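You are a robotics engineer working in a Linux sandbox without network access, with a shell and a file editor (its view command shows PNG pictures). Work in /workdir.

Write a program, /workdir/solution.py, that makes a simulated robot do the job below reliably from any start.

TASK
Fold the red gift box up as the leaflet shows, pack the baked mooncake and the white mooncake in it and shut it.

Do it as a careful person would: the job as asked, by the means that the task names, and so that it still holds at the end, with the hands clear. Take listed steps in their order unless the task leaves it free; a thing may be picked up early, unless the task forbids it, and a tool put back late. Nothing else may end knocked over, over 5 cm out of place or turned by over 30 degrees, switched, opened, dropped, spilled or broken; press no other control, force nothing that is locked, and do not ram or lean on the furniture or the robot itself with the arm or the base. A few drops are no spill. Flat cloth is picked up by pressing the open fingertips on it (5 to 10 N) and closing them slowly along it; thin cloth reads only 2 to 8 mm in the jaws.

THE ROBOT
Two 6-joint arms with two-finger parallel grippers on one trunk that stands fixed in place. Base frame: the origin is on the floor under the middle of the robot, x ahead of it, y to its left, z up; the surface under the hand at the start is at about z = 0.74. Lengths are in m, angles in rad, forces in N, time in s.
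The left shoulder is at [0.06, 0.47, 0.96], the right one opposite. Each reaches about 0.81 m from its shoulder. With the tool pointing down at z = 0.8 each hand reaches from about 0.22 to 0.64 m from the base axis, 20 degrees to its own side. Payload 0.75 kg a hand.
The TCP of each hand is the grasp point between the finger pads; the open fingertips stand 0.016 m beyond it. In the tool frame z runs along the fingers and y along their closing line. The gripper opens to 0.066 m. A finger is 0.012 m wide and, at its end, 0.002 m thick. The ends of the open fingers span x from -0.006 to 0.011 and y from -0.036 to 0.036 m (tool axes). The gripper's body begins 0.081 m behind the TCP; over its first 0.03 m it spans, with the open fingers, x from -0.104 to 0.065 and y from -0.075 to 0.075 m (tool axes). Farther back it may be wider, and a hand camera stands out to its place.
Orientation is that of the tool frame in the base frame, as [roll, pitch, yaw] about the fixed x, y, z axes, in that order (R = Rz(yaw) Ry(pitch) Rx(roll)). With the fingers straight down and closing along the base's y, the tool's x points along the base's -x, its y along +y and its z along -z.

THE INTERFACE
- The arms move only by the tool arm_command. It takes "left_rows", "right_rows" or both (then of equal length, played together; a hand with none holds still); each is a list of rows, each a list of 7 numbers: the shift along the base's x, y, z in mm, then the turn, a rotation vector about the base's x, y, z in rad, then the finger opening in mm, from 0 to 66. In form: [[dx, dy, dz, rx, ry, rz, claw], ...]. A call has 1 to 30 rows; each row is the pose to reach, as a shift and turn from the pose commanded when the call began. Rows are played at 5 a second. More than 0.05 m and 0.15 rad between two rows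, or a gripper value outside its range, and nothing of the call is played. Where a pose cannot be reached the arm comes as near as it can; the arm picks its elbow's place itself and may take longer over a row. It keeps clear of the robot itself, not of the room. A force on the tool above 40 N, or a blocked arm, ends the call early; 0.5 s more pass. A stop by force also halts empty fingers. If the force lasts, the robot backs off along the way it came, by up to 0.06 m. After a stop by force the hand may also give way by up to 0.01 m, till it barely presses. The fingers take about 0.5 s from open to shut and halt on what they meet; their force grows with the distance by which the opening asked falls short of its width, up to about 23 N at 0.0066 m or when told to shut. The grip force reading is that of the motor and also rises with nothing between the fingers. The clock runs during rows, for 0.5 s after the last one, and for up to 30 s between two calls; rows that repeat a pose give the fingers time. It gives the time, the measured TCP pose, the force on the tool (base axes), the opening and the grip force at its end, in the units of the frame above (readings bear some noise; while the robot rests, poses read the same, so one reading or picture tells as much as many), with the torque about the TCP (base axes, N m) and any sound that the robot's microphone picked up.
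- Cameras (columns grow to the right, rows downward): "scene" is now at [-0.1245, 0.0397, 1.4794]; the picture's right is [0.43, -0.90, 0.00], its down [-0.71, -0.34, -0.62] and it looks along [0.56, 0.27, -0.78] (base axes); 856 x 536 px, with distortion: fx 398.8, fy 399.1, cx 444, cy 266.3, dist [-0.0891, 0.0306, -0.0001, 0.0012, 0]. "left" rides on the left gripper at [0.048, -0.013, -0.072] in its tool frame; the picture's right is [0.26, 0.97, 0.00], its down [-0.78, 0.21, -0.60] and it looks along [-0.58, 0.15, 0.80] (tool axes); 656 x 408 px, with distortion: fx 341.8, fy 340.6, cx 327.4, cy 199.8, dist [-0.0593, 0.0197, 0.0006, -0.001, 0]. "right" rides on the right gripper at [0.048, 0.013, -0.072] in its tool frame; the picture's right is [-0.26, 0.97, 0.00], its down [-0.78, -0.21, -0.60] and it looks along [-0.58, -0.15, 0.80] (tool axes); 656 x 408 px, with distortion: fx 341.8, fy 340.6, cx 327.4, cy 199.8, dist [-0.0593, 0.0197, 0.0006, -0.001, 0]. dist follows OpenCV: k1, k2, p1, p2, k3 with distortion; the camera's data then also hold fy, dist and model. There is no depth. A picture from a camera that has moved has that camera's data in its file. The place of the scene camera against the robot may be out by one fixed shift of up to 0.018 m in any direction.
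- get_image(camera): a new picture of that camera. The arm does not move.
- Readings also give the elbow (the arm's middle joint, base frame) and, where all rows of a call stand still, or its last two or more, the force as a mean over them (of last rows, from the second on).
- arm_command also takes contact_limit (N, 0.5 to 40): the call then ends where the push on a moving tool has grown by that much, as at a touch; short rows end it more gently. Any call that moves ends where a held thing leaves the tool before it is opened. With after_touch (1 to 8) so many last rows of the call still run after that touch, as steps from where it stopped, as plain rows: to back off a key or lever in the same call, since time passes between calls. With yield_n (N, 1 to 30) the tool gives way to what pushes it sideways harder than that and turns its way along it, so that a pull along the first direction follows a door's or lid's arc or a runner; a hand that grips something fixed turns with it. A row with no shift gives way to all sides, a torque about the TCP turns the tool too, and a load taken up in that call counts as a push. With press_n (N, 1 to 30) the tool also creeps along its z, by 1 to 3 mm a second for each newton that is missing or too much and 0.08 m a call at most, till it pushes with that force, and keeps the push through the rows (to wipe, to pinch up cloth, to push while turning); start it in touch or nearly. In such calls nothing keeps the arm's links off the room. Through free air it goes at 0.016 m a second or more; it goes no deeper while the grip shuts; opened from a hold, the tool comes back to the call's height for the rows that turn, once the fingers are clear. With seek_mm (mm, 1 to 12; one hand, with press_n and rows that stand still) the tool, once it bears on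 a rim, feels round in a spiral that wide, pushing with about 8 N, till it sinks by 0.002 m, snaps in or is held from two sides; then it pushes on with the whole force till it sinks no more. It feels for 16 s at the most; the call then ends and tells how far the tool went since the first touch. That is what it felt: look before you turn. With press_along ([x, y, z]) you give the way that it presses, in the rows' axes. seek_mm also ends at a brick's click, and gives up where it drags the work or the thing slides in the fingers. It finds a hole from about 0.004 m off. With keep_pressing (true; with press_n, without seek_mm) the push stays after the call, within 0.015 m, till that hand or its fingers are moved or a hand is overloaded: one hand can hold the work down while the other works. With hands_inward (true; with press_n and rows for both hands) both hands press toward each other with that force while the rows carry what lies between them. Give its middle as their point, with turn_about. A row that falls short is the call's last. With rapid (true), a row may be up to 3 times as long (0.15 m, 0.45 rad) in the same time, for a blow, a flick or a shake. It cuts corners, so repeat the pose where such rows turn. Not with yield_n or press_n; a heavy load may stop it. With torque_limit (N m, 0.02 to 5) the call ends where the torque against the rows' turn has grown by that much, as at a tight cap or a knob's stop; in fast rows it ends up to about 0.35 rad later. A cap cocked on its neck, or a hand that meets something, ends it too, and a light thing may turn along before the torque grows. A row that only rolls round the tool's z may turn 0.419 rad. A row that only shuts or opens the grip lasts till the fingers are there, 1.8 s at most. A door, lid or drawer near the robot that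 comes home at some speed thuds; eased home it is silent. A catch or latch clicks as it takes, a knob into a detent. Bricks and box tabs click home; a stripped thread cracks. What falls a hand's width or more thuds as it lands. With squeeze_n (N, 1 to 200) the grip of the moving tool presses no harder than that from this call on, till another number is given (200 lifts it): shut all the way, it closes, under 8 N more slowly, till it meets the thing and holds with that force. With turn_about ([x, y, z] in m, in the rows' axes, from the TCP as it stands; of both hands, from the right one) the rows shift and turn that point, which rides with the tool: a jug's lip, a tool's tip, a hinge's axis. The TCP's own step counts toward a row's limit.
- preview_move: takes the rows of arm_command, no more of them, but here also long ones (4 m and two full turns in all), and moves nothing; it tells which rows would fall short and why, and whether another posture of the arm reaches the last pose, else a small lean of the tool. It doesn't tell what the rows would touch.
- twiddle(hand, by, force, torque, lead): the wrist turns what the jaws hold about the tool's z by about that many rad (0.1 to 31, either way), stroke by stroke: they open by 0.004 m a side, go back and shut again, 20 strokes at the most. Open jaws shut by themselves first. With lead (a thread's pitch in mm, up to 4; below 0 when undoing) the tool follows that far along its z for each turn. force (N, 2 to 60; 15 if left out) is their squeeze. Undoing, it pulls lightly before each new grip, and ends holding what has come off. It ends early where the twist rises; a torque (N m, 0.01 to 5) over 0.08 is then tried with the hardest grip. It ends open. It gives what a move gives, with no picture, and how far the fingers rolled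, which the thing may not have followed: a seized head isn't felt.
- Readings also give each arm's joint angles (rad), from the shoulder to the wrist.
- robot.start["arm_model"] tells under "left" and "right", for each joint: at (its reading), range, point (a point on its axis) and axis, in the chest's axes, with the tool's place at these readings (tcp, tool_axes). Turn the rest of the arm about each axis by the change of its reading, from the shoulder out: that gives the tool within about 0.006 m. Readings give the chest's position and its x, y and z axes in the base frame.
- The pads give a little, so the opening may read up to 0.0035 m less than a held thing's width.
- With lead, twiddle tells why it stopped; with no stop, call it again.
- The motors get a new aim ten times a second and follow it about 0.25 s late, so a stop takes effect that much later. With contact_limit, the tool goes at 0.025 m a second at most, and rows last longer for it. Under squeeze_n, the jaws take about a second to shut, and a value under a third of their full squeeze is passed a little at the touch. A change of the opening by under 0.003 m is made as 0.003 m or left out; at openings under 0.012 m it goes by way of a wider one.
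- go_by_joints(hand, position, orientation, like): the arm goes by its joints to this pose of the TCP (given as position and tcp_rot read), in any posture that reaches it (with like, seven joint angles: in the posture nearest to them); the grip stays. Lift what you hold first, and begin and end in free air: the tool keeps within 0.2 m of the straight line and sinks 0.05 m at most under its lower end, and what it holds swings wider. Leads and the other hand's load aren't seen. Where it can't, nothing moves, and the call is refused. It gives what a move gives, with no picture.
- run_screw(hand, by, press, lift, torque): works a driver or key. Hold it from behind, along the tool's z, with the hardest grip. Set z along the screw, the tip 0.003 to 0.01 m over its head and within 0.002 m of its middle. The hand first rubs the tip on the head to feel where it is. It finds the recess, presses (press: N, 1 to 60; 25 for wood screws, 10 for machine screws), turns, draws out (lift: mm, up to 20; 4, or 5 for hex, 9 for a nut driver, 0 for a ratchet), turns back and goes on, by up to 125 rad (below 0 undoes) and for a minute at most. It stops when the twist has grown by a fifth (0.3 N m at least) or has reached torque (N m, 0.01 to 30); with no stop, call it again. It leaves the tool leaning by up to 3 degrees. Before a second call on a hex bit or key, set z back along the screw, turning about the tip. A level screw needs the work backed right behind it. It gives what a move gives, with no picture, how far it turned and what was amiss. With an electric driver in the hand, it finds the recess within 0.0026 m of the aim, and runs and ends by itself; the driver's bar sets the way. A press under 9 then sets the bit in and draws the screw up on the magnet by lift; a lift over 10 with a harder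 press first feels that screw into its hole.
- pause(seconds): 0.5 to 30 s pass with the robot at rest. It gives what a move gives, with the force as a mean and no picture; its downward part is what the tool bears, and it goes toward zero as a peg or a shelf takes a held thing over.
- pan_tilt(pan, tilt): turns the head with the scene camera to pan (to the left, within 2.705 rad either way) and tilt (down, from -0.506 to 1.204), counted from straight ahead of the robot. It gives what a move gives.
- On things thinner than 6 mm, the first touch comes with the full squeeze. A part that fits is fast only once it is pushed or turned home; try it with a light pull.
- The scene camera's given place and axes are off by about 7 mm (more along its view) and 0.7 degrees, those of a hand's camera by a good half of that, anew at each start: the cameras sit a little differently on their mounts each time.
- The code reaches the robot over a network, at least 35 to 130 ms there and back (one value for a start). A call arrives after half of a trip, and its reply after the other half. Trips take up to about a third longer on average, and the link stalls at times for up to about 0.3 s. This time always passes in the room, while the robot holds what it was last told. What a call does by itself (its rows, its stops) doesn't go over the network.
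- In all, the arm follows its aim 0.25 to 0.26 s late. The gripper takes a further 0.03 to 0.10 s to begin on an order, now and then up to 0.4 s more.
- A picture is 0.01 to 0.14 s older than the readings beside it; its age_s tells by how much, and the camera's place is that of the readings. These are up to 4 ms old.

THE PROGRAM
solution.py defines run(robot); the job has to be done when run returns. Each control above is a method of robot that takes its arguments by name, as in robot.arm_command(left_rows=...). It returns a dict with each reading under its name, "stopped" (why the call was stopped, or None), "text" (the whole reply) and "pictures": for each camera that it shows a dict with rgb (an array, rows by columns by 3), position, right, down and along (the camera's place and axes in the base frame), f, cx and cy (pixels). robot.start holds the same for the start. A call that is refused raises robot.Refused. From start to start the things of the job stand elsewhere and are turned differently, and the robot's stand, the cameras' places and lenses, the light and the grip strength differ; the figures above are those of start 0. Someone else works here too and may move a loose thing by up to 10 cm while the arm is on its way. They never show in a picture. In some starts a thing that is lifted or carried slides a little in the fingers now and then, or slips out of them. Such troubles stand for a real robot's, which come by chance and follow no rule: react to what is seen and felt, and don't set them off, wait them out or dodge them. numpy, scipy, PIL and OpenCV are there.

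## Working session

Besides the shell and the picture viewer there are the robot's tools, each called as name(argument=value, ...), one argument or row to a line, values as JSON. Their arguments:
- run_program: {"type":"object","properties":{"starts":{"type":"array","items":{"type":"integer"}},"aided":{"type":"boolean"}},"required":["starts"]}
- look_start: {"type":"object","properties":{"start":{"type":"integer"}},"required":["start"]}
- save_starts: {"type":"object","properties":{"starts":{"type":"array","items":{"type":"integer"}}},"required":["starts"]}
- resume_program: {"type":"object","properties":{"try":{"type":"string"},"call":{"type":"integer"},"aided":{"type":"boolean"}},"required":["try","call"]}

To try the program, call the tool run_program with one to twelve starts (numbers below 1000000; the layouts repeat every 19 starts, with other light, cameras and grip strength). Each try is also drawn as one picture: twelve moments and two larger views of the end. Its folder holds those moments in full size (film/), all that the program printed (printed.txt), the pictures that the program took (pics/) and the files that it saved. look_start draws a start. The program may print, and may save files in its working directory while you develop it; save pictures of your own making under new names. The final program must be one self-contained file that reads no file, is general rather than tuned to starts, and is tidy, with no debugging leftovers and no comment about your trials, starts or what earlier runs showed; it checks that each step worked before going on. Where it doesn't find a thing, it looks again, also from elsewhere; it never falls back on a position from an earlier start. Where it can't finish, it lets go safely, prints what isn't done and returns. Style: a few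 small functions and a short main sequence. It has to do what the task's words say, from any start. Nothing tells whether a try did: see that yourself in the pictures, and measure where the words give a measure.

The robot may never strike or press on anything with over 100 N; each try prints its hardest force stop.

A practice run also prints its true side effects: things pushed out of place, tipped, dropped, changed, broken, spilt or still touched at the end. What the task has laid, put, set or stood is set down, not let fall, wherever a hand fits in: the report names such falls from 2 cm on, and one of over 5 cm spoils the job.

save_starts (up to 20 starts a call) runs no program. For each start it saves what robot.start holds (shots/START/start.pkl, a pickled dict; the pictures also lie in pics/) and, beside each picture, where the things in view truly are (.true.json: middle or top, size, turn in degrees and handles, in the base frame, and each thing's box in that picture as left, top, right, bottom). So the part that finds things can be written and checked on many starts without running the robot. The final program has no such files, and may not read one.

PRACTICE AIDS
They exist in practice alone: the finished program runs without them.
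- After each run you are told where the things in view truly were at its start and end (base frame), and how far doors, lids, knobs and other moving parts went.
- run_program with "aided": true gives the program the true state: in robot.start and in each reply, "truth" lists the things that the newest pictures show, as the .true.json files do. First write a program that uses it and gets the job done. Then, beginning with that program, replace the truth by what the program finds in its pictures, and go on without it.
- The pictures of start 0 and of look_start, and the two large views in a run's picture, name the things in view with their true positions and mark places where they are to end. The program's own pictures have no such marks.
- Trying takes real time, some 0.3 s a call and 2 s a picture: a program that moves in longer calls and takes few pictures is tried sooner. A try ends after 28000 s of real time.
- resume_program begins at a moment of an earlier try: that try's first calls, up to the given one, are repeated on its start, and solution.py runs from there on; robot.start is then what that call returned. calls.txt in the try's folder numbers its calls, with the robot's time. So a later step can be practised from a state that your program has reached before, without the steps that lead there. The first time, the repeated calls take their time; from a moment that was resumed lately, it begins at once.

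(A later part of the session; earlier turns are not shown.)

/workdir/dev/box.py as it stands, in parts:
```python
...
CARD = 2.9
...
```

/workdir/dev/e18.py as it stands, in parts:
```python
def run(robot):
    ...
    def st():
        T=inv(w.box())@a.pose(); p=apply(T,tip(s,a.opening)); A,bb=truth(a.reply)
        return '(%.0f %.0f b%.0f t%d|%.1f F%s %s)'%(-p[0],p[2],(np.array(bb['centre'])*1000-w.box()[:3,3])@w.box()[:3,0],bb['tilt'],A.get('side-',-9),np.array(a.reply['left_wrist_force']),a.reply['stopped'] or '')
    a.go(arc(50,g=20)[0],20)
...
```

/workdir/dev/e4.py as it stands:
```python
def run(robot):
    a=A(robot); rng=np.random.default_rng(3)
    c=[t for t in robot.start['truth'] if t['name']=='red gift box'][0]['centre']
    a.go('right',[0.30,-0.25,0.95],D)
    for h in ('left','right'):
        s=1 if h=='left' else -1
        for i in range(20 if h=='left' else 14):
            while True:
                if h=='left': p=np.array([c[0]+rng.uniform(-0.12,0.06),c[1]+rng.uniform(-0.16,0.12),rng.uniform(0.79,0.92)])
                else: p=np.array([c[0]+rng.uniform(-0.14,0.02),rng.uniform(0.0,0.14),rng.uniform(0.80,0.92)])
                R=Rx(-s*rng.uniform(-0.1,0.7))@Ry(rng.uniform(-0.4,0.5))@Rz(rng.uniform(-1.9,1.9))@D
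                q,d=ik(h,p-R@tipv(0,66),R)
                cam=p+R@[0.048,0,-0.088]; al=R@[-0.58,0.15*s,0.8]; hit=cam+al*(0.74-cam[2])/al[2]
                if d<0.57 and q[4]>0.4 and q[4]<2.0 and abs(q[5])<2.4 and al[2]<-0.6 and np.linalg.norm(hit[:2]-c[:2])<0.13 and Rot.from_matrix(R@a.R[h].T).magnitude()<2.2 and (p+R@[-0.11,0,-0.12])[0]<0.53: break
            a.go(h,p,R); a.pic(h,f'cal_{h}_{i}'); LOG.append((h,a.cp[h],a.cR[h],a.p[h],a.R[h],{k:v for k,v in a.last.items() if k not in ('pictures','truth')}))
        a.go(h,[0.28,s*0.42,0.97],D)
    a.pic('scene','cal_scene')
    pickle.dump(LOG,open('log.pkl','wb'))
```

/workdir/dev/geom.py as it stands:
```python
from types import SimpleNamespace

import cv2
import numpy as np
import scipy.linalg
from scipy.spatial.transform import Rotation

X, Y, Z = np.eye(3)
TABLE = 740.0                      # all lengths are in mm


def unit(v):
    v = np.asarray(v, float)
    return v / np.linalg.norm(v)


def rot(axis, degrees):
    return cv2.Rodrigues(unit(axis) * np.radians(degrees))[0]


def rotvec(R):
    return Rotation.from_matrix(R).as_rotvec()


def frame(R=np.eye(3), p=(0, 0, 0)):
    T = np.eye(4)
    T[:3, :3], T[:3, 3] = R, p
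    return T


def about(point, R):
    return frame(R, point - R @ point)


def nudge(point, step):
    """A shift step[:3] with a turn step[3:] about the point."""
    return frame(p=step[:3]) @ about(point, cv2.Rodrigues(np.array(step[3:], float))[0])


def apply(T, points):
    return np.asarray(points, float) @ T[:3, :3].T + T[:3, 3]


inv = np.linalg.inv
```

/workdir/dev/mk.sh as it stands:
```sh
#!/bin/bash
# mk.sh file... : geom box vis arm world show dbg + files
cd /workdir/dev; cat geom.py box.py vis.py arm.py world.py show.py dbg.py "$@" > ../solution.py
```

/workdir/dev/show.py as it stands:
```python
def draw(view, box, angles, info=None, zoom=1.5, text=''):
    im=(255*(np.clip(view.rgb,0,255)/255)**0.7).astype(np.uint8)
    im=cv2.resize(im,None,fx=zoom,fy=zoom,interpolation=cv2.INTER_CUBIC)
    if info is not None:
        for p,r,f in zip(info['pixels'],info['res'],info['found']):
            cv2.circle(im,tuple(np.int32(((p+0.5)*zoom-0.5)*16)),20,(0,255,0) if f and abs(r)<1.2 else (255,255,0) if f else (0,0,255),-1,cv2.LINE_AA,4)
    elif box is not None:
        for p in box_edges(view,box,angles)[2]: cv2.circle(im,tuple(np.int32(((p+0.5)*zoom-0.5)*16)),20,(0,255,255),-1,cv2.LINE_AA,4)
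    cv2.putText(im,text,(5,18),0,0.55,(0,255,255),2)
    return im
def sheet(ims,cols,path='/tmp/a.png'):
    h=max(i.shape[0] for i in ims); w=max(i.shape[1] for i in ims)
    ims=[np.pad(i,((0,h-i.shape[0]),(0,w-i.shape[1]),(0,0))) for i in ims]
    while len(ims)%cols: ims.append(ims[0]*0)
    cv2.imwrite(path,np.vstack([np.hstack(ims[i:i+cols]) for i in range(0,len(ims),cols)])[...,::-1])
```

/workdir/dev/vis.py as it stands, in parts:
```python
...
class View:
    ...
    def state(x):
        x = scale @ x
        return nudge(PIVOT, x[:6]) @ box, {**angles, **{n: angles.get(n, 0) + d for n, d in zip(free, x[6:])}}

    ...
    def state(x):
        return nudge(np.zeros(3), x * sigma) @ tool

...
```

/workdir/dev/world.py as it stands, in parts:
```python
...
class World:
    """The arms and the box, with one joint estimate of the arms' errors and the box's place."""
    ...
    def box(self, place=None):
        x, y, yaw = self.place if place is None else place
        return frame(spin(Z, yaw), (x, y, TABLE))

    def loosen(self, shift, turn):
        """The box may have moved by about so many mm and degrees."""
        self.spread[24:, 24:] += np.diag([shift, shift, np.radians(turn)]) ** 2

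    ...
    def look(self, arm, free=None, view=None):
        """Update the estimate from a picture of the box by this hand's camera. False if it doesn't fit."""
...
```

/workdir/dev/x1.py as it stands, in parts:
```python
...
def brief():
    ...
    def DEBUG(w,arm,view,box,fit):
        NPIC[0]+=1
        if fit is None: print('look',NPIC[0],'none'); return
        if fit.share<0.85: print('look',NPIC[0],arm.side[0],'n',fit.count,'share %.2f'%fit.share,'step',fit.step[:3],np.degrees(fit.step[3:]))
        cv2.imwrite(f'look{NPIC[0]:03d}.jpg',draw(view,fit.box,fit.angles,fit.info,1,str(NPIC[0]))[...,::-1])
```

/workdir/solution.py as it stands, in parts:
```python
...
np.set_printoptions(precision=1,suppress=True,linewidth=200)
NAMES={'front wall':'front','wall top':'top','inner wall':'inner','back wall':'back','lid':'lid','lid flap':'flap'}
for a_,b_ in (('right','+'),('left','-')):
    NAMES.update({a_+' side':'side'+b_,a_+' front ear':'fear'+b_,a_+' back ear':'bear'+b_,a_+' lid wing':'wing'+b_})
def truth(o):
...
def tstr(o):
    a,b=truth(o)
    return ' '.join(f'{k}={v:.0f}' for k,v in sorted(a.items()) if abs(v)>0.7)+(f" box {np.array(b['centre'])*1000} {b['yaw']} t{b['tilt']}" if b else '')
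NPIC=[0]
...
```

View /tmp/a.png

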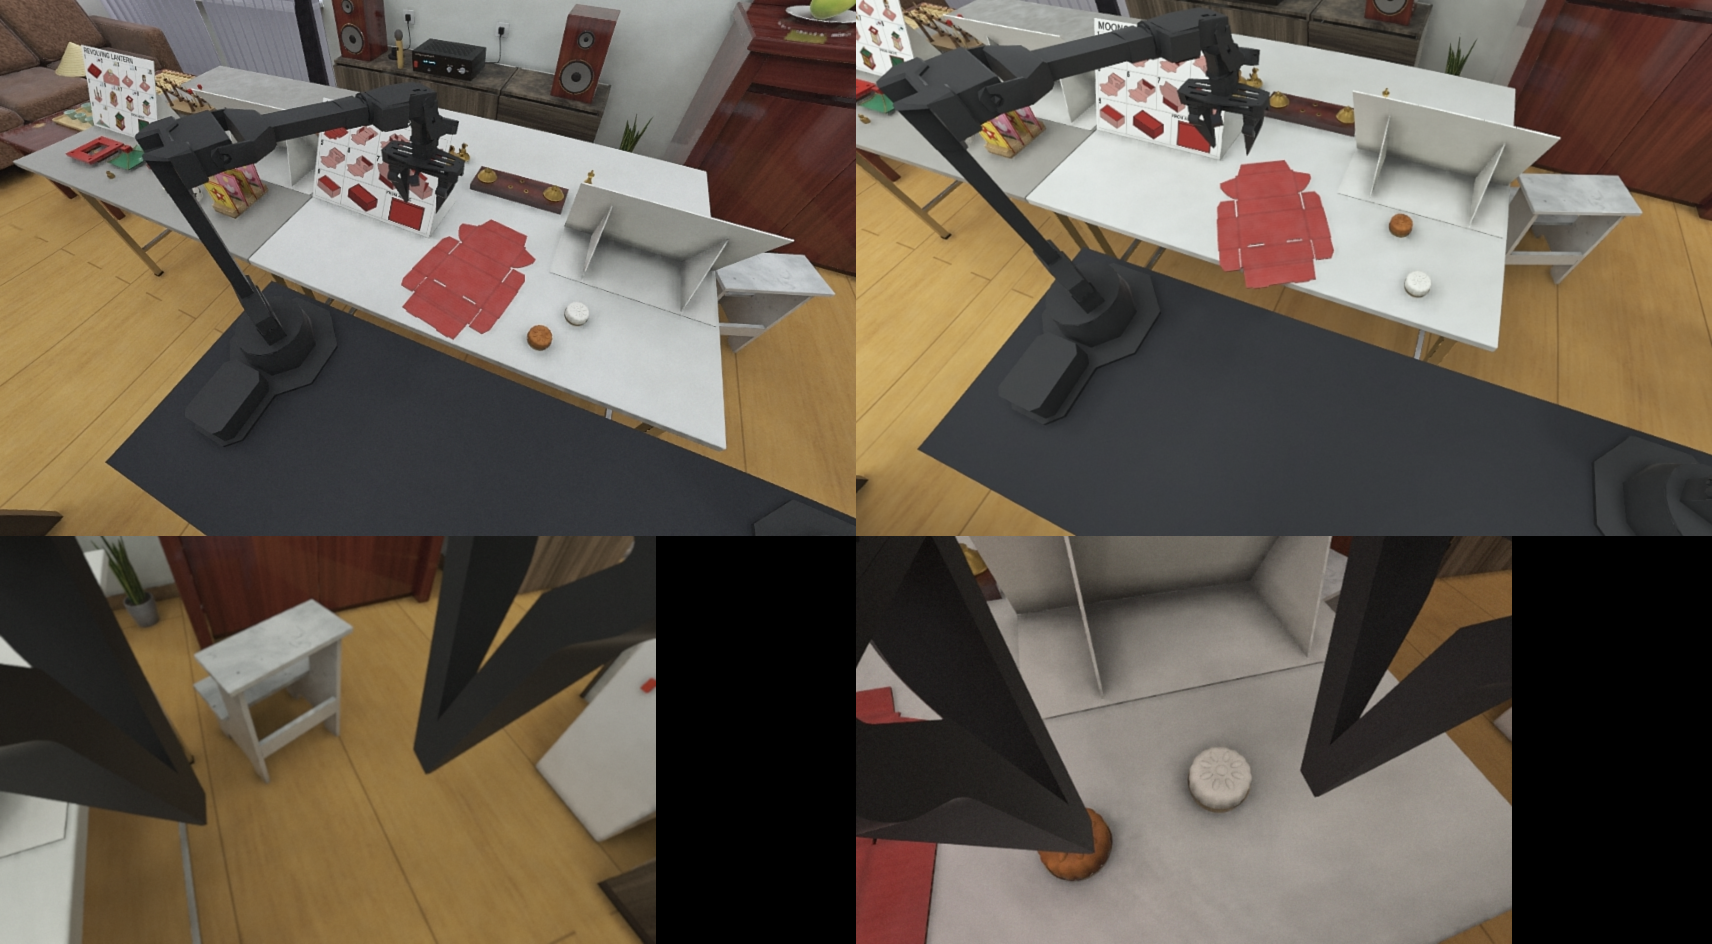

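```bash
cd /workdir/dev; mkdir -p old; cp arm.py world.py dbg.py old/; cat > arm.py <<'E'

# ---------------------------------------------------------------- the arms
SHOULDER = {'left': np.array([60., 470, 960]), 'right': np.array([60., -470, 960])}
UPPER, FOREARM, HAND = np.array([59.55, 0, 300]), 300.0, 199.8
PLAY = np.array([4.8, 10.4, 7.8, 2, 2, 4]) / 1000          # rad that friction holds each joint back
GIVE = np.array([4, 2.6, 2.65, 11, 7, 20]) / 1000          # rad that it gives for each N m
DOWN = np.diag([-1., 1, -1])
TIP = np.array([3.7, 0, 16.3])                             # between the fingertips, in the tool's frame


class Trouble(Exception):
    """A step did not go as planned."""


def spin(axis, angle):
    return cv2.Rodrigues(axis * angle)[0]


def chain(side, q):
    """The tool's frame, and a point on each joint's axis and that axis."""
    waist = spin(Z, q[0])
    upper = waist @ spin(Y, q[1])
    fore = upper @ spin(Y, q[2])
    rolled = fore @ spin(Z, q[3])
    tool = rolled @ spin(Y, q[4]) @ spin(Z, q[5])
    shoulder = SHOULDER[side]
    elbow = shoulder + upper @ UPPER
    wrist = elbow + fore[:, 2] * FOREARM
    return (frame(tool, wrist + tool[:, 2] * HAND), np.array([shoulder, shoulder, elbow, wrist, wrist, wrist]),
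            np.array([Z, waist[:, 1], waist[:, 1], fore[:, 2], rolled[:, 1], tool[:, 2]]))


def joints(side, T):
    """The joint angles that put the tool there."""
    x, y, z = T[:3, 3] - T[:3, 2] * HAND - SHOULDER[side]
    upper, offset, out = np.linalg.norm(UPPER), np.arctan2(UPPER[0], UPPER[2]), np.hypot(x, y)
    bend = np.arccos(np.clip((out ** 2 + z ** 2 - upper ** 2 - FOREARM ** 2) / (2 * upper * FOREARM), -1, 1))
    q = [np.arctan2(y, x), np.arctan2(out, z) - np.arctan2(FOREARM * np.sin(bend), upper + FOREARM * np.cos(bend))
         - offset, bend + offset]
    M = (spin(Z, q[0]) @ spin(Y, q[1] + q[2])).T @ T[:3, :3]
    return np.array(q + [np.arctan2(M[1, 2], M[0, 2]), np.arccos(np.clip(M[2, 2], -1, 1)), np.arctan2(M[2, 1], -M[2, 0])])


def strain(side, T):
    """How near this pose takes the arm to its limits; from 1 on it is out of bounds."""
    _, shoulder, elbow, roll, pitch, turn = np.degrees(joints(side, T))
    return max((95 - elbow) / 55, (elbow - 120) / 40, (shoulder - 30) / 36, (abs(roll) - 70) / 60,
               (45 - pitch) / 30, (pitch - 90) / 30, (abs(turn) - 120) / 45, 0)


def give(side, q, push):
    """How far the joints give under the arm's own weight and while the fingertips push with this force."""
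    tool, points, axes = chain(side, q)
    torque = np.zeros(6)
    for force, place, count in ((-7.8 * Z, points[1:3].mean(0), 2), (-7.8 * Z, points[2:4].mean(0), 3),
                                (-8.8 * Z, apply(tool, (-10, 0, -110)), 6), (-push, apply(tool, TIP), 6)):
        torque[:count] += (axes * np.cross(place - points, force / 1000)).sum(1)[:count]
    return GIVE * torque


def between(side, A, B, share):
    """On the straight way from A to B, turned as the joints would turn it."""
    a, b = joints(side, A), joints(side, B)
    turn = rotvec(B[:3, :3] @ A[:3, :3].T)
    direct = np.linalg.norm(turn) < 0.3 and abs(a - b).max() < 1
    R = spin(turn, share) @ A[:3, :3] if direct else chain(side, a + (b - a) * share)[0][:3, :3]
    return frame(R, A[:3, 3] + (B[:3, 3] - A[:3, 3]) * share)


def apart(A, B):
    """Distance and angle (degrees) between two frames."""
    return np.linalg.norm(A[:3, 3] - B[:3, 3]), np.degrees(np.linalg.norm(rotvec(A[:3, :3] @ B[:3, :3].T)))


def wrapped(angle):
    return (angle + np.pi) % (2 * np.pi) - np.pi


class Arm:
    """One arm, driven in true poses: its errors of reading, its sag and its friction are allowed for."""
    MIDDLE = np.array([400, 150, TABLE])

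    def __init__(self, robot, side):
        self.robot, self.side = robot, side
        self.signs = np.array([-1, 1, 1, -1, 1, -1]) if side == 'left' else np.ones(6)
        self.error = np.zeros(12)          # of the six joints; shift and turn of the whole arm
        self.mount = None                  # the tool in the camera's frame
        self.take(robot.start)
        self.command, self.aim, self.gap = self.read, self.read, round(self.opening)
        self.lead, self.trim, self.push = np.zeros(6), np.zeros(3), np.zeros(3)

    def take(self, reply):
        self.read = frame(Rotation.from_euler('xyz', reply[self.side + '_tcp_rot']).as_matrix(),
                          np.array(reply[self.side + '_position']) * 1000)
        self.q = np.delete(reply[self.side + '_joint angles'], 2) * self.signs
        self.q[:3] = joints(self.side, self.read)[:3]
        self.opening = reply[self.side + '_finger_gap'] * 1000
        self.reply = reply

    def pose(self, error=None):
        error = self.error if error is None else error
        return nudge(self.MIDDLE, error[6:]) @ chain(self.side, self.q + error[:6])[0]

    def motors(self, T):
        return joints(self.side, inv(nudge(self.MIDDLE, self.error[6:])) @ T) - self.error[:6]

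    def anchor(self, T):
        """Go there by the joints, which also makes the commanded pose known."""
        q = self.motors(T)
        self.aim, self.lead, self.push = T, np.zeros(6), np.zeros(3)
        self.command = chain(self.side, q - give(self.side, q, self.push))[0]
        self.take(self.robot.go_by_joints(
            hand=self.side, position=(self.command[:3, 3] / 1000).tolist(), like=np.insert(q * self.signs, 2, 0).tolist(),
            orientation=Rotation.from_matrix(self.command[:3, :3]).as_euler('xyz').tolist()))

    def rows(self, steps):
        """Rows for these (pose, opening, push) steps, which become the arm's aim."""
        start, before, rows = self.command, self.motors(self.aim), []
        for self.aim, self.gap, self.push in steps:
            q = self.motors(frame(p=self.trim) @ self.aim)
            self.lead = np.clip(self.lead + 10 * wrapped(self.motors(self.aim) - before), -PLAY, PLAY)
            before = self.motors(self.aim)
            self.command = chain(self.side, q + self.lead - give(self.side, q, self.push))[0]
            rows.append([*map(float, self.command[:3, 3] - start[:3, 3]),
                         *map(float, rotvec(self.command[:3, :3] @ start[:3, :3].T)), float(np.clip(self.gap, 0, 66))])
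        return rows

    def steps(self, path, pace):
        """The waypoints (pose[, opening[, push]]) cut into steps of at most pace mm."""
        steps, (A, a, f) = [], (self.aim, self.gap, self.push)
        for B, b, g in ((*point, None, None)[:3] for point in path):
            b, g = a if b is None else b, np.zeros(3) if g is None else g
            turn = sum(apart(between(self.side, A, B, i / 4), between(self.side, A, B, (i + 1) / 4))[1] for i in range(4))
            count = int(max(apart(A, B)[0] + np.linalg.norm(g - f), turn * max(pace / 6.5, 1.2), abs(b - a) / 2) / pace) + 1
            steps += [(between(self.side, A, B, s), a + (b - a) * s, f + (g - f) * s) for s in np.arange(1, count + 1) / count]
            A, a, f = B, b, g
        return steps

    def follow(self, path, pace=8, **options):
        steps = self.steps(path, pace)
        for i in range(0, len(steps), 30):
            self.take(self.robot.arm_command(**{self.side + '_rows': self.rows(steps[i:i + 30])}, **options))
            if self.reply['stopped'] or 'out of reach' in self.reply['text']:
                self.command, self.aim, self.lead, self.push = self.read, self.pose(), np.zeros(6), np.zeros(3)
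                raise Trouble(f"the {self.side} arm stopped short: {self.reply['stopped'] or self.reply['text'][:300]}")

    def go(self, T=None, gap=None, push=None, pace=30, **options):
        self.follow([(self.aim if T is None else T, gap, push)], pace, **options)

    def rise(self, height, gap=None):
        self.go(frame(p=Z * height) @ self.aim, gap, pace=min(30, height / 2))

    def settle(self, within=0.7):
        """In free air: take out what is left between the aim and the pose."""
        for _ in range(4):
            aim, miss = self.aim, self.aim[:3, 3] - self.pose()[:3, 3]
            if not within < np.linalg.norm(miss) < 8:
                break
            self.trim = np.clip(self.trim + 0.4 * miss, -4, 4)
            self.aim = self.pose()
            self.go(aim)


def lean(azimuth, tilt, heading):
    """A hand whose closing line heads that way when upright, leaning back toward the azimuth (all in degrees)."""
    return rot(rot(Z, azimuth) @ Y, tilt) @ rot(Z, heading - 90) @ DOWN


def fingertip(R, point, finger=0, gap=0):
    """The pose with this finger's tip (+1, -1; 0: between both) over the point and its lowest corner at that height."""
    corners = [(x, s * (gap / 2 + y), 0) for x in (-5, 5) for y in (0, 2) for s in ((finger,) if finger else (1, -1))]
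    offset = R @ (TIP + Y * finger * gap / 2)
    offset[2] = ((TIP + corners) @ R[2]).min()
    return frame(R, point - offset)


def block(*spans):
    """Points on a grid that fills these (from, to) spans."""
    axes = [np.linspace(a, b, int(abs(b - a) / 16) + 2) for a, b in spans]
    return np.stack(np.meshgrid(*axes), -1).reshape(-1, 3)


BODY = np.vstack([block((-22, 22), (-75, 75), (-69, -100)), block((45, 65), (-25, 25), (-68, -100)),
                  block((-108, -22), (-22, 22), (-89, -124)), block((-30, 30), (-32, 32), (-115, -215))])
FINGER = np.array([(x, y, TIP[2] - d) for d in np.arange(0, 85, 6) for x in (-1.3 - 0.345 * d, 3.7, 8.75 + 0.2 * d)
                   for y in (0.09 * d, 2 + 0.46 * d)])


def hull(T, gap, fingers=(1, -1)):
    """Points on the hand."""
    return apply(T, np.vstack([BODY] + [(FINGER + Y * gap / 2) * (1, s, 1) for s in fingers]))
E
cat > dbg.py <<'E'
import pickle
np.set_printoptions(precision=1,suppress=True,linewidth=200)
NAMES={'front wall':'front','wall top':'top','inner wall':'inner','back wall':'back','lid':'lid','lid flap':'flap'}
for a_,b_ in (('right','+'),('left','-')):
    NAMES.update({a_+' side':'side'+b_,a_+' front ear':'fear'+b_,a_+' back ear':'bear'+b_,a_+' lid wing':'wing'+b_})
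def truth(o):
    t={x['name'].replace('red gift box','').strip():x for x in o.get('truth') or []}
    return {NAMES[k]:v['now'] for k,v in t.items() if 'now' in v and k in NAMES}, t.get('')
def astr(a): return ' '.join(f'{k}={v:.0f}' for k,v in sorted(a.items()) if abs(v)>1.5)
def tstr(o):
    a,b=truth(o)
    return astr(a)+(f" box {np.array(b['centre'])*1000} {b['yaw']:.0f} t{b['tilt']}" if b else '')
NPIC=[0]
def DEBUG(w,arm,view,box,fit):
    NPIC[0]+=1
    if fit is None: print('look',NPIC[0],'none'); return
    if fit.share<0.8: print('look',NPIC[0],arm.side[0],'n',fit.count,'share %.2f'%fit.share,'step',fit.step[:3],np.degrees(fit.step[3:]),astr(fit.angles))
    cv2.imwrite(f'look{NPIC[0]:03d}.jpg',draw(view,fit.box,fit.angles,fit.info,1,str(NPIC[0]))[...,::-1])
def tip(side,gap): return np.array([3.7,side*gap/2,16.3])
def rep(w,arm,tag='',s=1):
    B=inv(w.box()); T=B@arm.pose(); A=B@arm.aim
    print(tag,arm.side[0],'tip',apply(T,tip(s,arm.opening)),'err',T[:3,3]-A[:3,3],'gap %.0f'%arm.opening,'F',np.array(arm.reply[arm.side+'_wrist_force']),'|',tstr(arm.reply))
def save(w,name='w.pkl'):
    pickle.dump(({k:v for k,v in w.__dict__.items() if k not in('robot','left','right','place','arms')},[{k:v for k,v in a.__dict__.items() if k not in('robot','reply','error')} for a in (w.left,w.right)]),open(name,'wb'))
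def load(robot,path):
    w=World(robot); d,arms=pickle.load(open(path,'rb')); w.state[:]=d.pop('state'); w.__dict__.update(d)
    for a,d in zip((w.left,w.right),arms): a.__dict__.update(d)
    return w
def start_from_truth(robot):
    w=World(robot); b=truth(robot.start)[1]
    w.place[:]=b['centre'][0]*1000,b['centre'][1]*1000,np.radians(b['yaw']); w.loosen(3,1)
    return w
E
cat > e19.py <<'E'
def toward(arm,p):
    d=SHOULDER[arm.side]-p; return np.degrees(np.arctan2(d[1],d[0]))
def calib(w,arm):
    c=w.box()[:3,3]; az=toward(arm,c); n=rot(Z,az)@X
    first=True
    for r,dz,daz,tilt,roll in ((20,200,0,5,0),(40,130,60,25,50),(30,110,-60,25,-40),(20,90,0,0,100),(40,80,0,0,-100),(30,70,0,10,0)):
        for extra in range(0,200,5):
            R=rot(rot(Z,az)@Y,min(extra,40-tilt))@lean(az+daz,tilt,az-90+roll); T=frame(R,c+n*(r+max(0,extra-40)*2)+Z*dz)
            if strain(arm.side,T)<0.8: break
        if first: arm.anchor(T); first=False
        else: arm.go(T)
        w.look(arm); arm.aim=arm.pose()
        d=abs(joints(arm.side,arm.read)-arm.q).max()
        if d>0.01: print('joint mismatch',d)
    print(arm.side,np.degrees(arm.error[:6]),arm.error[6:9],w.place[:2],np.degrees(w.place[2]))
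def run(robot):
    w=start_from_truth(robot); a=w.left; b=w.right
    b.anchor(frame(DOWN,(330,-350,980)))
    for z in (760,820,880):
      for head in (90,0):
        for x in range(300,100,-10):
            T=frame(lean(0,0,head),(x,-150,z)); 
            r=robot.preview_move(right_rows=[[*(T[:3,3]-b.command[:3,3]).tolist(),*rotvec(T[:3,:3]@b.command[:3,:3].T).tolist(),66]])
            if 'short' in r['text'] and 'none' not in r['text'][:60].lower(): break
        print(z,head,x,r['text'][:200])
    calib(w,a)
    def drag(at,N,path,head=0,gap=66):
        H=frame(lean(0,0,head),(*at,CARD+16.3))
        a.go(frame(p=Z*40)@w.box()@H,gap); w.loosen(8,5); w.look(a)
        a.go(frame(p=Z*4)@w.box()@H,gap,pace=10); a.settle()
        start=w.place.copy()
        a.go(w.box()@H,push=-Z*N,pace=3); h0=a.pose()@inv(H); F0=a.reply['left_wrist_force']
        a.follow([(w.box(start+np.array(p)*(1,1,np.pi/180))@H,None,-Z*N) for p in path],8)
        F=a.reply['left_wrist_force']; hand=a.pose()@inv(H)
        a.rise(40); w.place[:]=start+np.array(path[-1])*(1,1,np.pi/180); w.loosen(15,10); ok=w.look(a)
        print(at,N,path[-1],'hand',hand[:3,3]-h0[:3,3],np.degrees(np.arctan2(hand[1,0],hand[0,0])-start[2]).round(1),'got',(w.place-start)*(1,1,180/np.pi),ok,F0,F,tstr(a.reply))
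    drag((0,0),4,[(0,0,-20)],90)
    drag((0,0),4,[(-20,0,-10),(0,0,-20)],90)
    drag((-106,0),4,[(0,0,20)],90)
    drag((-106,78),4,[(0,0,20)],90,40)
    drag((0,0),4,[(-30,-30,0)],90)
    drag((0,0),2,[(0,40,0)],90)
    drag((0,0),10,[(0,-40,0)],90)
    save(w)
E
./mk.sh e19.py; cd ..; python3 -c "import solution"
```

```text
(no output)
```

run_program(
  starts=[16],
  aided=true,
)

```text
start 16: the program ran to its end; ended at 108 s after 161 calls; force stops 0; side effects: none; picture: runs/031_start16/film.png
truly, at the start (base frame, m): red gift box middle [0.441, 0.205, 0.741], turned -12.0 degrees; baked mooncake middle [0.414, -0.09, 0.755], turned -27.0 degrees; red gift box inside top [0.441, 0.207, 0.743], turned -12.0 degrees; white mooncake middle [0.461, -0.22, 0.755], turned -89.0 degrees; red gift box left front ear middle [0.32, 0.152, 0.741], turned to -0.0 degrees (shut 90.0, open 0.0); red gift box left side middle [0.336, 0.228, 0.741], turned to -0.0 degrees (shut 90.0, open 0.0); red gift box front wall middle [0.425, 0.13, 0.741], turned to -0.0 degrees (shut 90.0, open 0.0); red gift box wall top middle [0.419, 0.102, 0.741], turned to -0.0 degrees (shut 90.0, open 0.0); red gift box inner wall middle [0.413, 0.074, 0.741], turned to -0.0 degrees (shut 90.0, open 0.0); red gift box left back ear middle [0.353, 0.303, 0.741], turned to 0.0 degrees (shut 90.0, open 0.0); red gift box back wall middle [0.457, 0.281, 0.741], turned to -0.0 degrees (shut 90.0, open 0.0); red gift box left lid wing middle [0.381, 0.373, 0.741], turned to 0.0 degrees (shut 90.0, open 0.0); red gift box right front ear middle [0.529, 0.107, 0.741], turned to -0.0 degrees (shut 90.0, open 0.0); red gift box right side middle [0.546, 0.183, 0.741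], turned to -0.0 degrees (shut 90.0, open 0.0); red gift box lid middle [0.473, 0.351, 0.741], turned to -0.0 degrees (shut 90.0, open 0.0); red gift box right back ear middle [0.562, 0.258, 0.741], turned to 0.0 degrees (shut 90.0, open 0.0)
truly, at the end (base frame, m): red gift box middle [0.415, 0.163, 0.742], turned -7.0 degrees; baked mooncake middle [0.414, -0.09, 0.755], turned -27.0 degrees; red gift box inside top [0.416, 0.164, 0.743], turned -7.0 degrees; white mooncake middle [0.461, -0.22, 0.755], turned -89.0 degrees; red gift box front wall middle [0.406, 0.086, 0.742], turned to 0.0 degrees (shut 90.0, open 0.0); red gift box back wall middle [0.424, 0.239, 0.742], turned to -0.0 degrees (shut 90.0, open 0.0); red gift box wall top middle [0.403, 0.057, 0.742], turned to -0.0 degrees (shut 90.0, open 0.0); red gift box left side middle [0.309, 0.175, 0.742], turned to 0.2 degrees (shut 90.0, open 0.0); red gift box right side middle [0.522, 0.15, 0.742], turned to 0.2 degrees (shut 90.0, open 0.0); red gift box left front ear middle [0.3, 0.098, 0.742], turned to 0.0 degrees (shut 90.0, open 0.0); red gift box inner wall middle [0.4, 0.029, 0.742], turned to -0.0 degrees (shut 90.0, open 0.0); red gift box right front ear middle [0.513, 0.073, 0.742], turned to 0.1 degrees (shut 90.0, open 0.0); red gift box left back ear middle [0.318, 0.251, 0.742], turned to 0.1 degrees (shut 90.0, open 0.0); red gift box right back ear middle [0.53, 0.227, 0.742], turned to 0.1 degrees (shut 90.0, open 0.0); red gift box lid middle [0.433, 0.311, 0.742], turned to 0.0 degrees (shut 90.0, open 0.0); red gift box left lid wing middle [0.339, 0.324, 0.742], turned to 0.0 degrees (shut 90.0, open 0.0)
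truly, parts that move: red gift box left front ear turns from 90 (shut) to 0 (open) degrees: -0 at the start, -0 to 0.1 on the way, 0 at the end; red gift box left side turns from 90 (shut) to 0 (open) degrees: -0 at the start, -0 to 0.2 on the way, 0.2 at the end; red gift box front wall turns from 90 (shut) to 0 (open) degrees: -0 at the start, -0 to -0 on the way, 0 at the end; red gift box wall top turns from 90 (shut) to 0 (open) degrees: -0 at the start, -0 to -0 on the way, -0 at the end; red gift box inner wall turns from 90 (shut) to 0 (open) degrees: -0 at the start, -0 to -0 on the way, -0 at the end; red gift box left back ear turns from 90 (shut) to 0 (open) degrees: 0 at the start, 0 to 0.1 on the way, 0.1 at the end; red gift box back wall turns from 90 (shut) to 0 (open) degrees: -0 at the start, -0 to -0 on the way, -0 at the end; red gift box left lid wing turns from 90 (shut) to 0 (open) degrees: 0 at the start, 0 to 0 on the way, 0 at the end
760 90 230 right hand would fall short: row 1 (row 1: the arm would meet the robot's body; short by 0.009 m and 0.0 rad; no clear posture reaches the last pose from here; it does with the tool turned by [-0.192,
760 0 250 right hand would fall short: row 1 (row 1: the arm would meet the robot's body; short by 0.005 m and 0.017 rad; no clear posture reaches the last pose from here; it does with the tool turned by [0.0, 
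820 90 190 right hand would fall short: row 1 (row 1: the arm would meet the robot's body; short by 0.005 m and 0.0 rad; no clear posture reaches the last pose from here)
820 0 220 right hand would fall short: row 1 (row 1: the arm would meet the robot's body; short by 0.011 m and 0.052 rad; no clear posture reaches the last pose from here; it does with the tool turned by [0.0, 
880 90 110 every row is in reach
880 0 110 every row is in reach
left [ 0.  -0.2  0.2  0.2  1.7  5.6] [ 5.2 -1.8 -1.6] [440.  205.3] -12.093497330712552
(0, 0) 4 (0, 0, -20) hand [-0.1  0.1 -1.1] -19.8 got [-3.8  1.1 -0.4] True [-1.7, 2.4, 2.1] [-2.7, 2.0, 1.8]  box [438. 206. 742.] -13 t0
(0, 0) 4 (0, 0, -20) hand [-4.3  1.3 -2.2] -19.8 got [-10.    1.7  -2.2] True [0.4, 1.0, 2.2] [-5.4, 3.1, 3.6]  box [429. 208. 742.] -15 t0
(-106, 0) 4 (0, 0, 20) hand [ 1.3 -0.9  0.7] 19.9 got [ 6.6 -8.3  5.3] True [1.3, 0.9, 4.3] [-3.0, 4.6, 2.7]  box [432. 199. 742.] -10 t0
(-106, 78) 4 (0, 0, 20) hand [-2.1  1.4 -1.4] 19.9 got [ 2.5 -7.4  4.6] True [-1.4, 0.5, 2.4] [-2.6, 3.6, 2.9]  box [431. 195. 742.] -5 t0
(0, 0) 4 (-30, -30, 0) hand [-28.5 -26.2   0.3] 0.1 got [-17.2 -18.3  -1.4] True [-3.2, 2.7, 2.1] [6.1, -2.3, 0.3]  box [413. 177. 742.] -7 t0
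(0, 0) 2 (0, 40, 0) hand [-1.  37.6  0.3] -0.2 got [-0.3 18.8 -0.4] True [0.7, -2.8, 6.1] [4.9, -4.5, -0.5]  box [413. 196. 742.] -7 t0
(0, 0) 10 (0, -40, 0) hand [  2.2 -32.9   0.3] 0.4 got [  2.7 -33.1   0.3] True [-1.3, -0.3, 6.0] [-3.3, 5.8, 6.1]  box [415. 163. 742.] -7 t0
```

```bash
cd /workdir/dev; tail -1 ../runs/031_start16/calls.txt; python3 - <<'E'
s=open('e19.py').read()
head=s[:s.index('def run(robot)')]
open('x2.py','w').write(head)
body=s[s.index('    def drag('):s.index('    drag((0,0),4,[(0,0,-20)]')]
open('e20.py','w').write('''def run(robot):
    w=load(robot,'/workdir/runs/031_start16/w.pkl'); a=w.left; b=w.right
'''+body+'''    drag((0,0),10,[(0,0,-20)],90)
    drag((0,0),16,[(0,0,20)],90)
    drag((-106,0),10,[(0,0,20)],90)
    drag((-106,78),10,[(0,0,-20)],90,40)
    drag((0,150),10,[(0,0,10)],90)
    drag((0,77),10,[(0,0,-10)],0)
    drag((0,0),10,[(0,40,0)],90,0)
    drag((0,0),7,[(0,-40,0)],90)
    save(w)
''')
E
./mk.sh x2.py e20.py
```

```text
161 107.5 s get_image
```

resume_program(
  try="031_start16",
  call=161,
  aided=true,
)

```text
start 16: the program ran to its end; ended at 184 s after 69 calls; force stops 0; side effects: none; picture: runs/032_start16/film.png
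truly, at the start (base frame, m): red gift box middle [0.441, 0.205, 0.741], turned -12.0 degrees; baked mooncake middle [0.414, -0.09, 0.755], turned -27.0 degrees; red gift box inside top [0.441, 0.207, 0.743], turned -12.0 degrees; white mooncake middle [0.461, -0.22, 0.755], turned -89.0 degrees; red gift box left front ear middle [0.32, 0.152, 0.741], turned to -0.0 degrees (shut 90.0, open 0.0); red gift box left side middle [0.336, 0.228, 0.741], turned to -0.0 degrees (shut 90.0, open 0.0); red gift box front wall middle [0.425, 0.13, 0.741], turned to -0.0 degrees (shut 90.0, open 0.0); red gift box wall top middle [0.419, 0.102, 0.741], turned to -0.0 degrees (shut 90.0, open 0.0); red gift box inner wall middle [0.413, 0.074, 0.741], turned to -0.0 degrees (shut 90.0, open 0.0); red gift box left back ear middle [0.353, 0.303, 0.741], turned to 0.0 degrees (shut 90.0, open 0.0); red gift box back wall middle [0.457, 0.281, 0.741], turned to -0.0 degrees (shut 90.0, open 0.0); red gift box left lid wing middle [0.381, 0.373, 0.741], turned to 0.0 degrees (shut 90.0, open 0.0); red gift box right front ear middle [0.529, 0.107, 0.741], turned to -0.0 degrees (shut 90.0, open 0.0); red gift box right side middle [0.546, 0.183, 0.741], turned to -0.0 degrees (shut 90.0, open 0.0); red gift box lid middle [0.473, 0.351, 0.741], turned to -0.0 degrees (shut 90.0, open 0.0); red gift box right back ear middle [0.562, 0.258, 0.741], turned to 0.0 degrees (shut 90.0, open 0.0)
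truly, at the end (base frame, m): red gift box middle [0.431, 0.155, 0.742], turned -1.0 degrees; baked mooncake middle [0.414, -0.09, 0.755], turned -27.0 degrees; red gift box inside top [0.431, 0.157, 0.743], turned -1.0 degrees; white mooncake middle [0.461, -0.22, 0.755], turned -89.0 degrees; red gift box front wall middle [0.431, 0.078, 0.742], turned to 0.0 degrees (shut 90.0, open 0.0); red gift box back wall middle [0.432, 0.233, 0.742], turned to -0.0 degrees (shut 90.0, open 0.0); red gift box wall top middle [0.43, 0.049, 0.742], turned to 0.0 degrees (shut 90.0, open 0.0); red gift box left side middle [0.324, 0.157, 0.742], turned to 0.1 degrees (shut 90.0, open 0.0); red gift box right side middle [0.539, 0.154, 0.742], turned to 0.2 degrees (shut 90.0, open 0.0); red gift box left front ear middle [0.324, 0.079, 0.742], turned to 0.2 degrees (shut 90.0, open 0.0); red gift box inner wall middle [0.43, 0.021, 0.742], turned to 0.0 degrees (shut 90.0, open 0.0); red gift box right front ear middle [0.538, 0.077, 0.742], turned to 0.1 degrees (shut 90.0, open 0.0); red gift box left back ear middle [0.325, 0.233, 0.742], turned to 0.1 degrees (shut 90.0, open 0.0); red gift box right back ear middle [0.539, 0.231, 0.742], turned to 0.2 degrees (shut 90.0, open 0.0); red gift box lid middle [0.433, 0.305, 0.741], turned to 0.0 degrees (shut 90.0, open 0.0); red gift box left lid wing middle [0.339, 0.308, 0.742], turned to 0.1 degrees (shut 90.0, open 0.0)
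truly, parts that move: red gift box left front ear turns from 90 (shut) to 0 (open) degrees: -0 at the start, -0 to 0.2 on the way, 0.2 at the end; red gift box left side turns from 90 (shut) to 0 (open) degrees: -0 at the start, -0.1 to 0.2 on the way, 0.1 at the end; red gift box front wall turns from 90 (shut) to 0 (open) degrees: -0 at the start, -0 to -0 on the way, 0 at the end; red gift box wall top turns from 90 (shut) to 0 (open) degrees: -0 at the start, -0 to -0 on the way, 0 at the end; red gift box inner wall turns from 90 (shut) to 0 (open) degrees: -0 at the start, -0 to -0 on the way, 0 at the end; red gift box left back ear turns from 90 (shut) to 0 (open) degrees: 0 at the start, 0 to 0.2 on the way, 0.1 at the end; red gift box back wall turns from 90 (shut) to 0 (open) degrees: -0 at the start, -0 to 0.1 on the way, -0 at the end; red gift box left lid wing turns from 90 (shut) to 0 (open) degrees: 0 at the start, 0 to 0.1 on the way, 0.1 at the end
(0, 0) 10 (0, 0, -20) hand [ 3.1 -1.   0.2] -19.4 got [-6.5  3.1 -1.1] True [-1.1, 3.2, 10.4] [1.0, -0.5, 7.5]  box [410. 165. 742.] -8 t0
(0, 0) 16 (0, 0, 20) hand [-6.2 -2.5  0. ] 18.7 got [ 2.5 -1.7  1. ] True [-1.5, 2.1, 14.9] [-3.1, 1.5, 19.1]  box [413. 164. 741.] -7 t0
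(-106, 0) 10 (0, 0, 20) hand [3.  0.3 0.9] 20.0 got [  9.7 -12.7  11.7] True [-0.4, 0.9, 9.6] [-2.5, 6.8, 9.6]  box [422. 152. 741.] 5 t0
(-106, 78) 10 (0, 0, -20) hand [ 0.3 -0.1  0.8] -19.8 got [ 7.5  6.  -9.4] True [-1.3, 2.8, 13.2] [-3.8, 1.9, 2.3]  box [429. 159. 741.] -4 t0
(0, 150) 10 (0, 0, 10) hand [0.4 2.2 0.2] 10.0 got [-8.5 -0.7  5.4] True [-3.2, 0.4, 7.7] [5.2, -1.2, 1.2]  box [420. 160. 742.] 1 t0
(0, 77) 10 (0, 0, -10) hand [ 1.  -0.6  0.3] -9.7 got [ 9.2 -6.4 -1.8] True [-2.8, 0.9, 7.9] [-7.9, 3.6, 9.9]  box [430. 154. 742.] -1 t0
(0, 0) 10 (0, 40, 0) hand [-2.9 33.8 -0.2] -0.6 got [-1.3 33.2 -0. ] True [-0.4, 1.3, 11.2] [3.2, -5.4, 2.5]  box [427. 188. 742.] -1 t0
(0, 0) 7 (0, -40, 0) hand [  4.  -36.1   0.3] 0.2 got [  3.6 -31.9   0.3] True [-0.7, 0.2, 9.5] [-5.7, 6.5, 5.6]  box [431. 155. 742.] -1 t0
```

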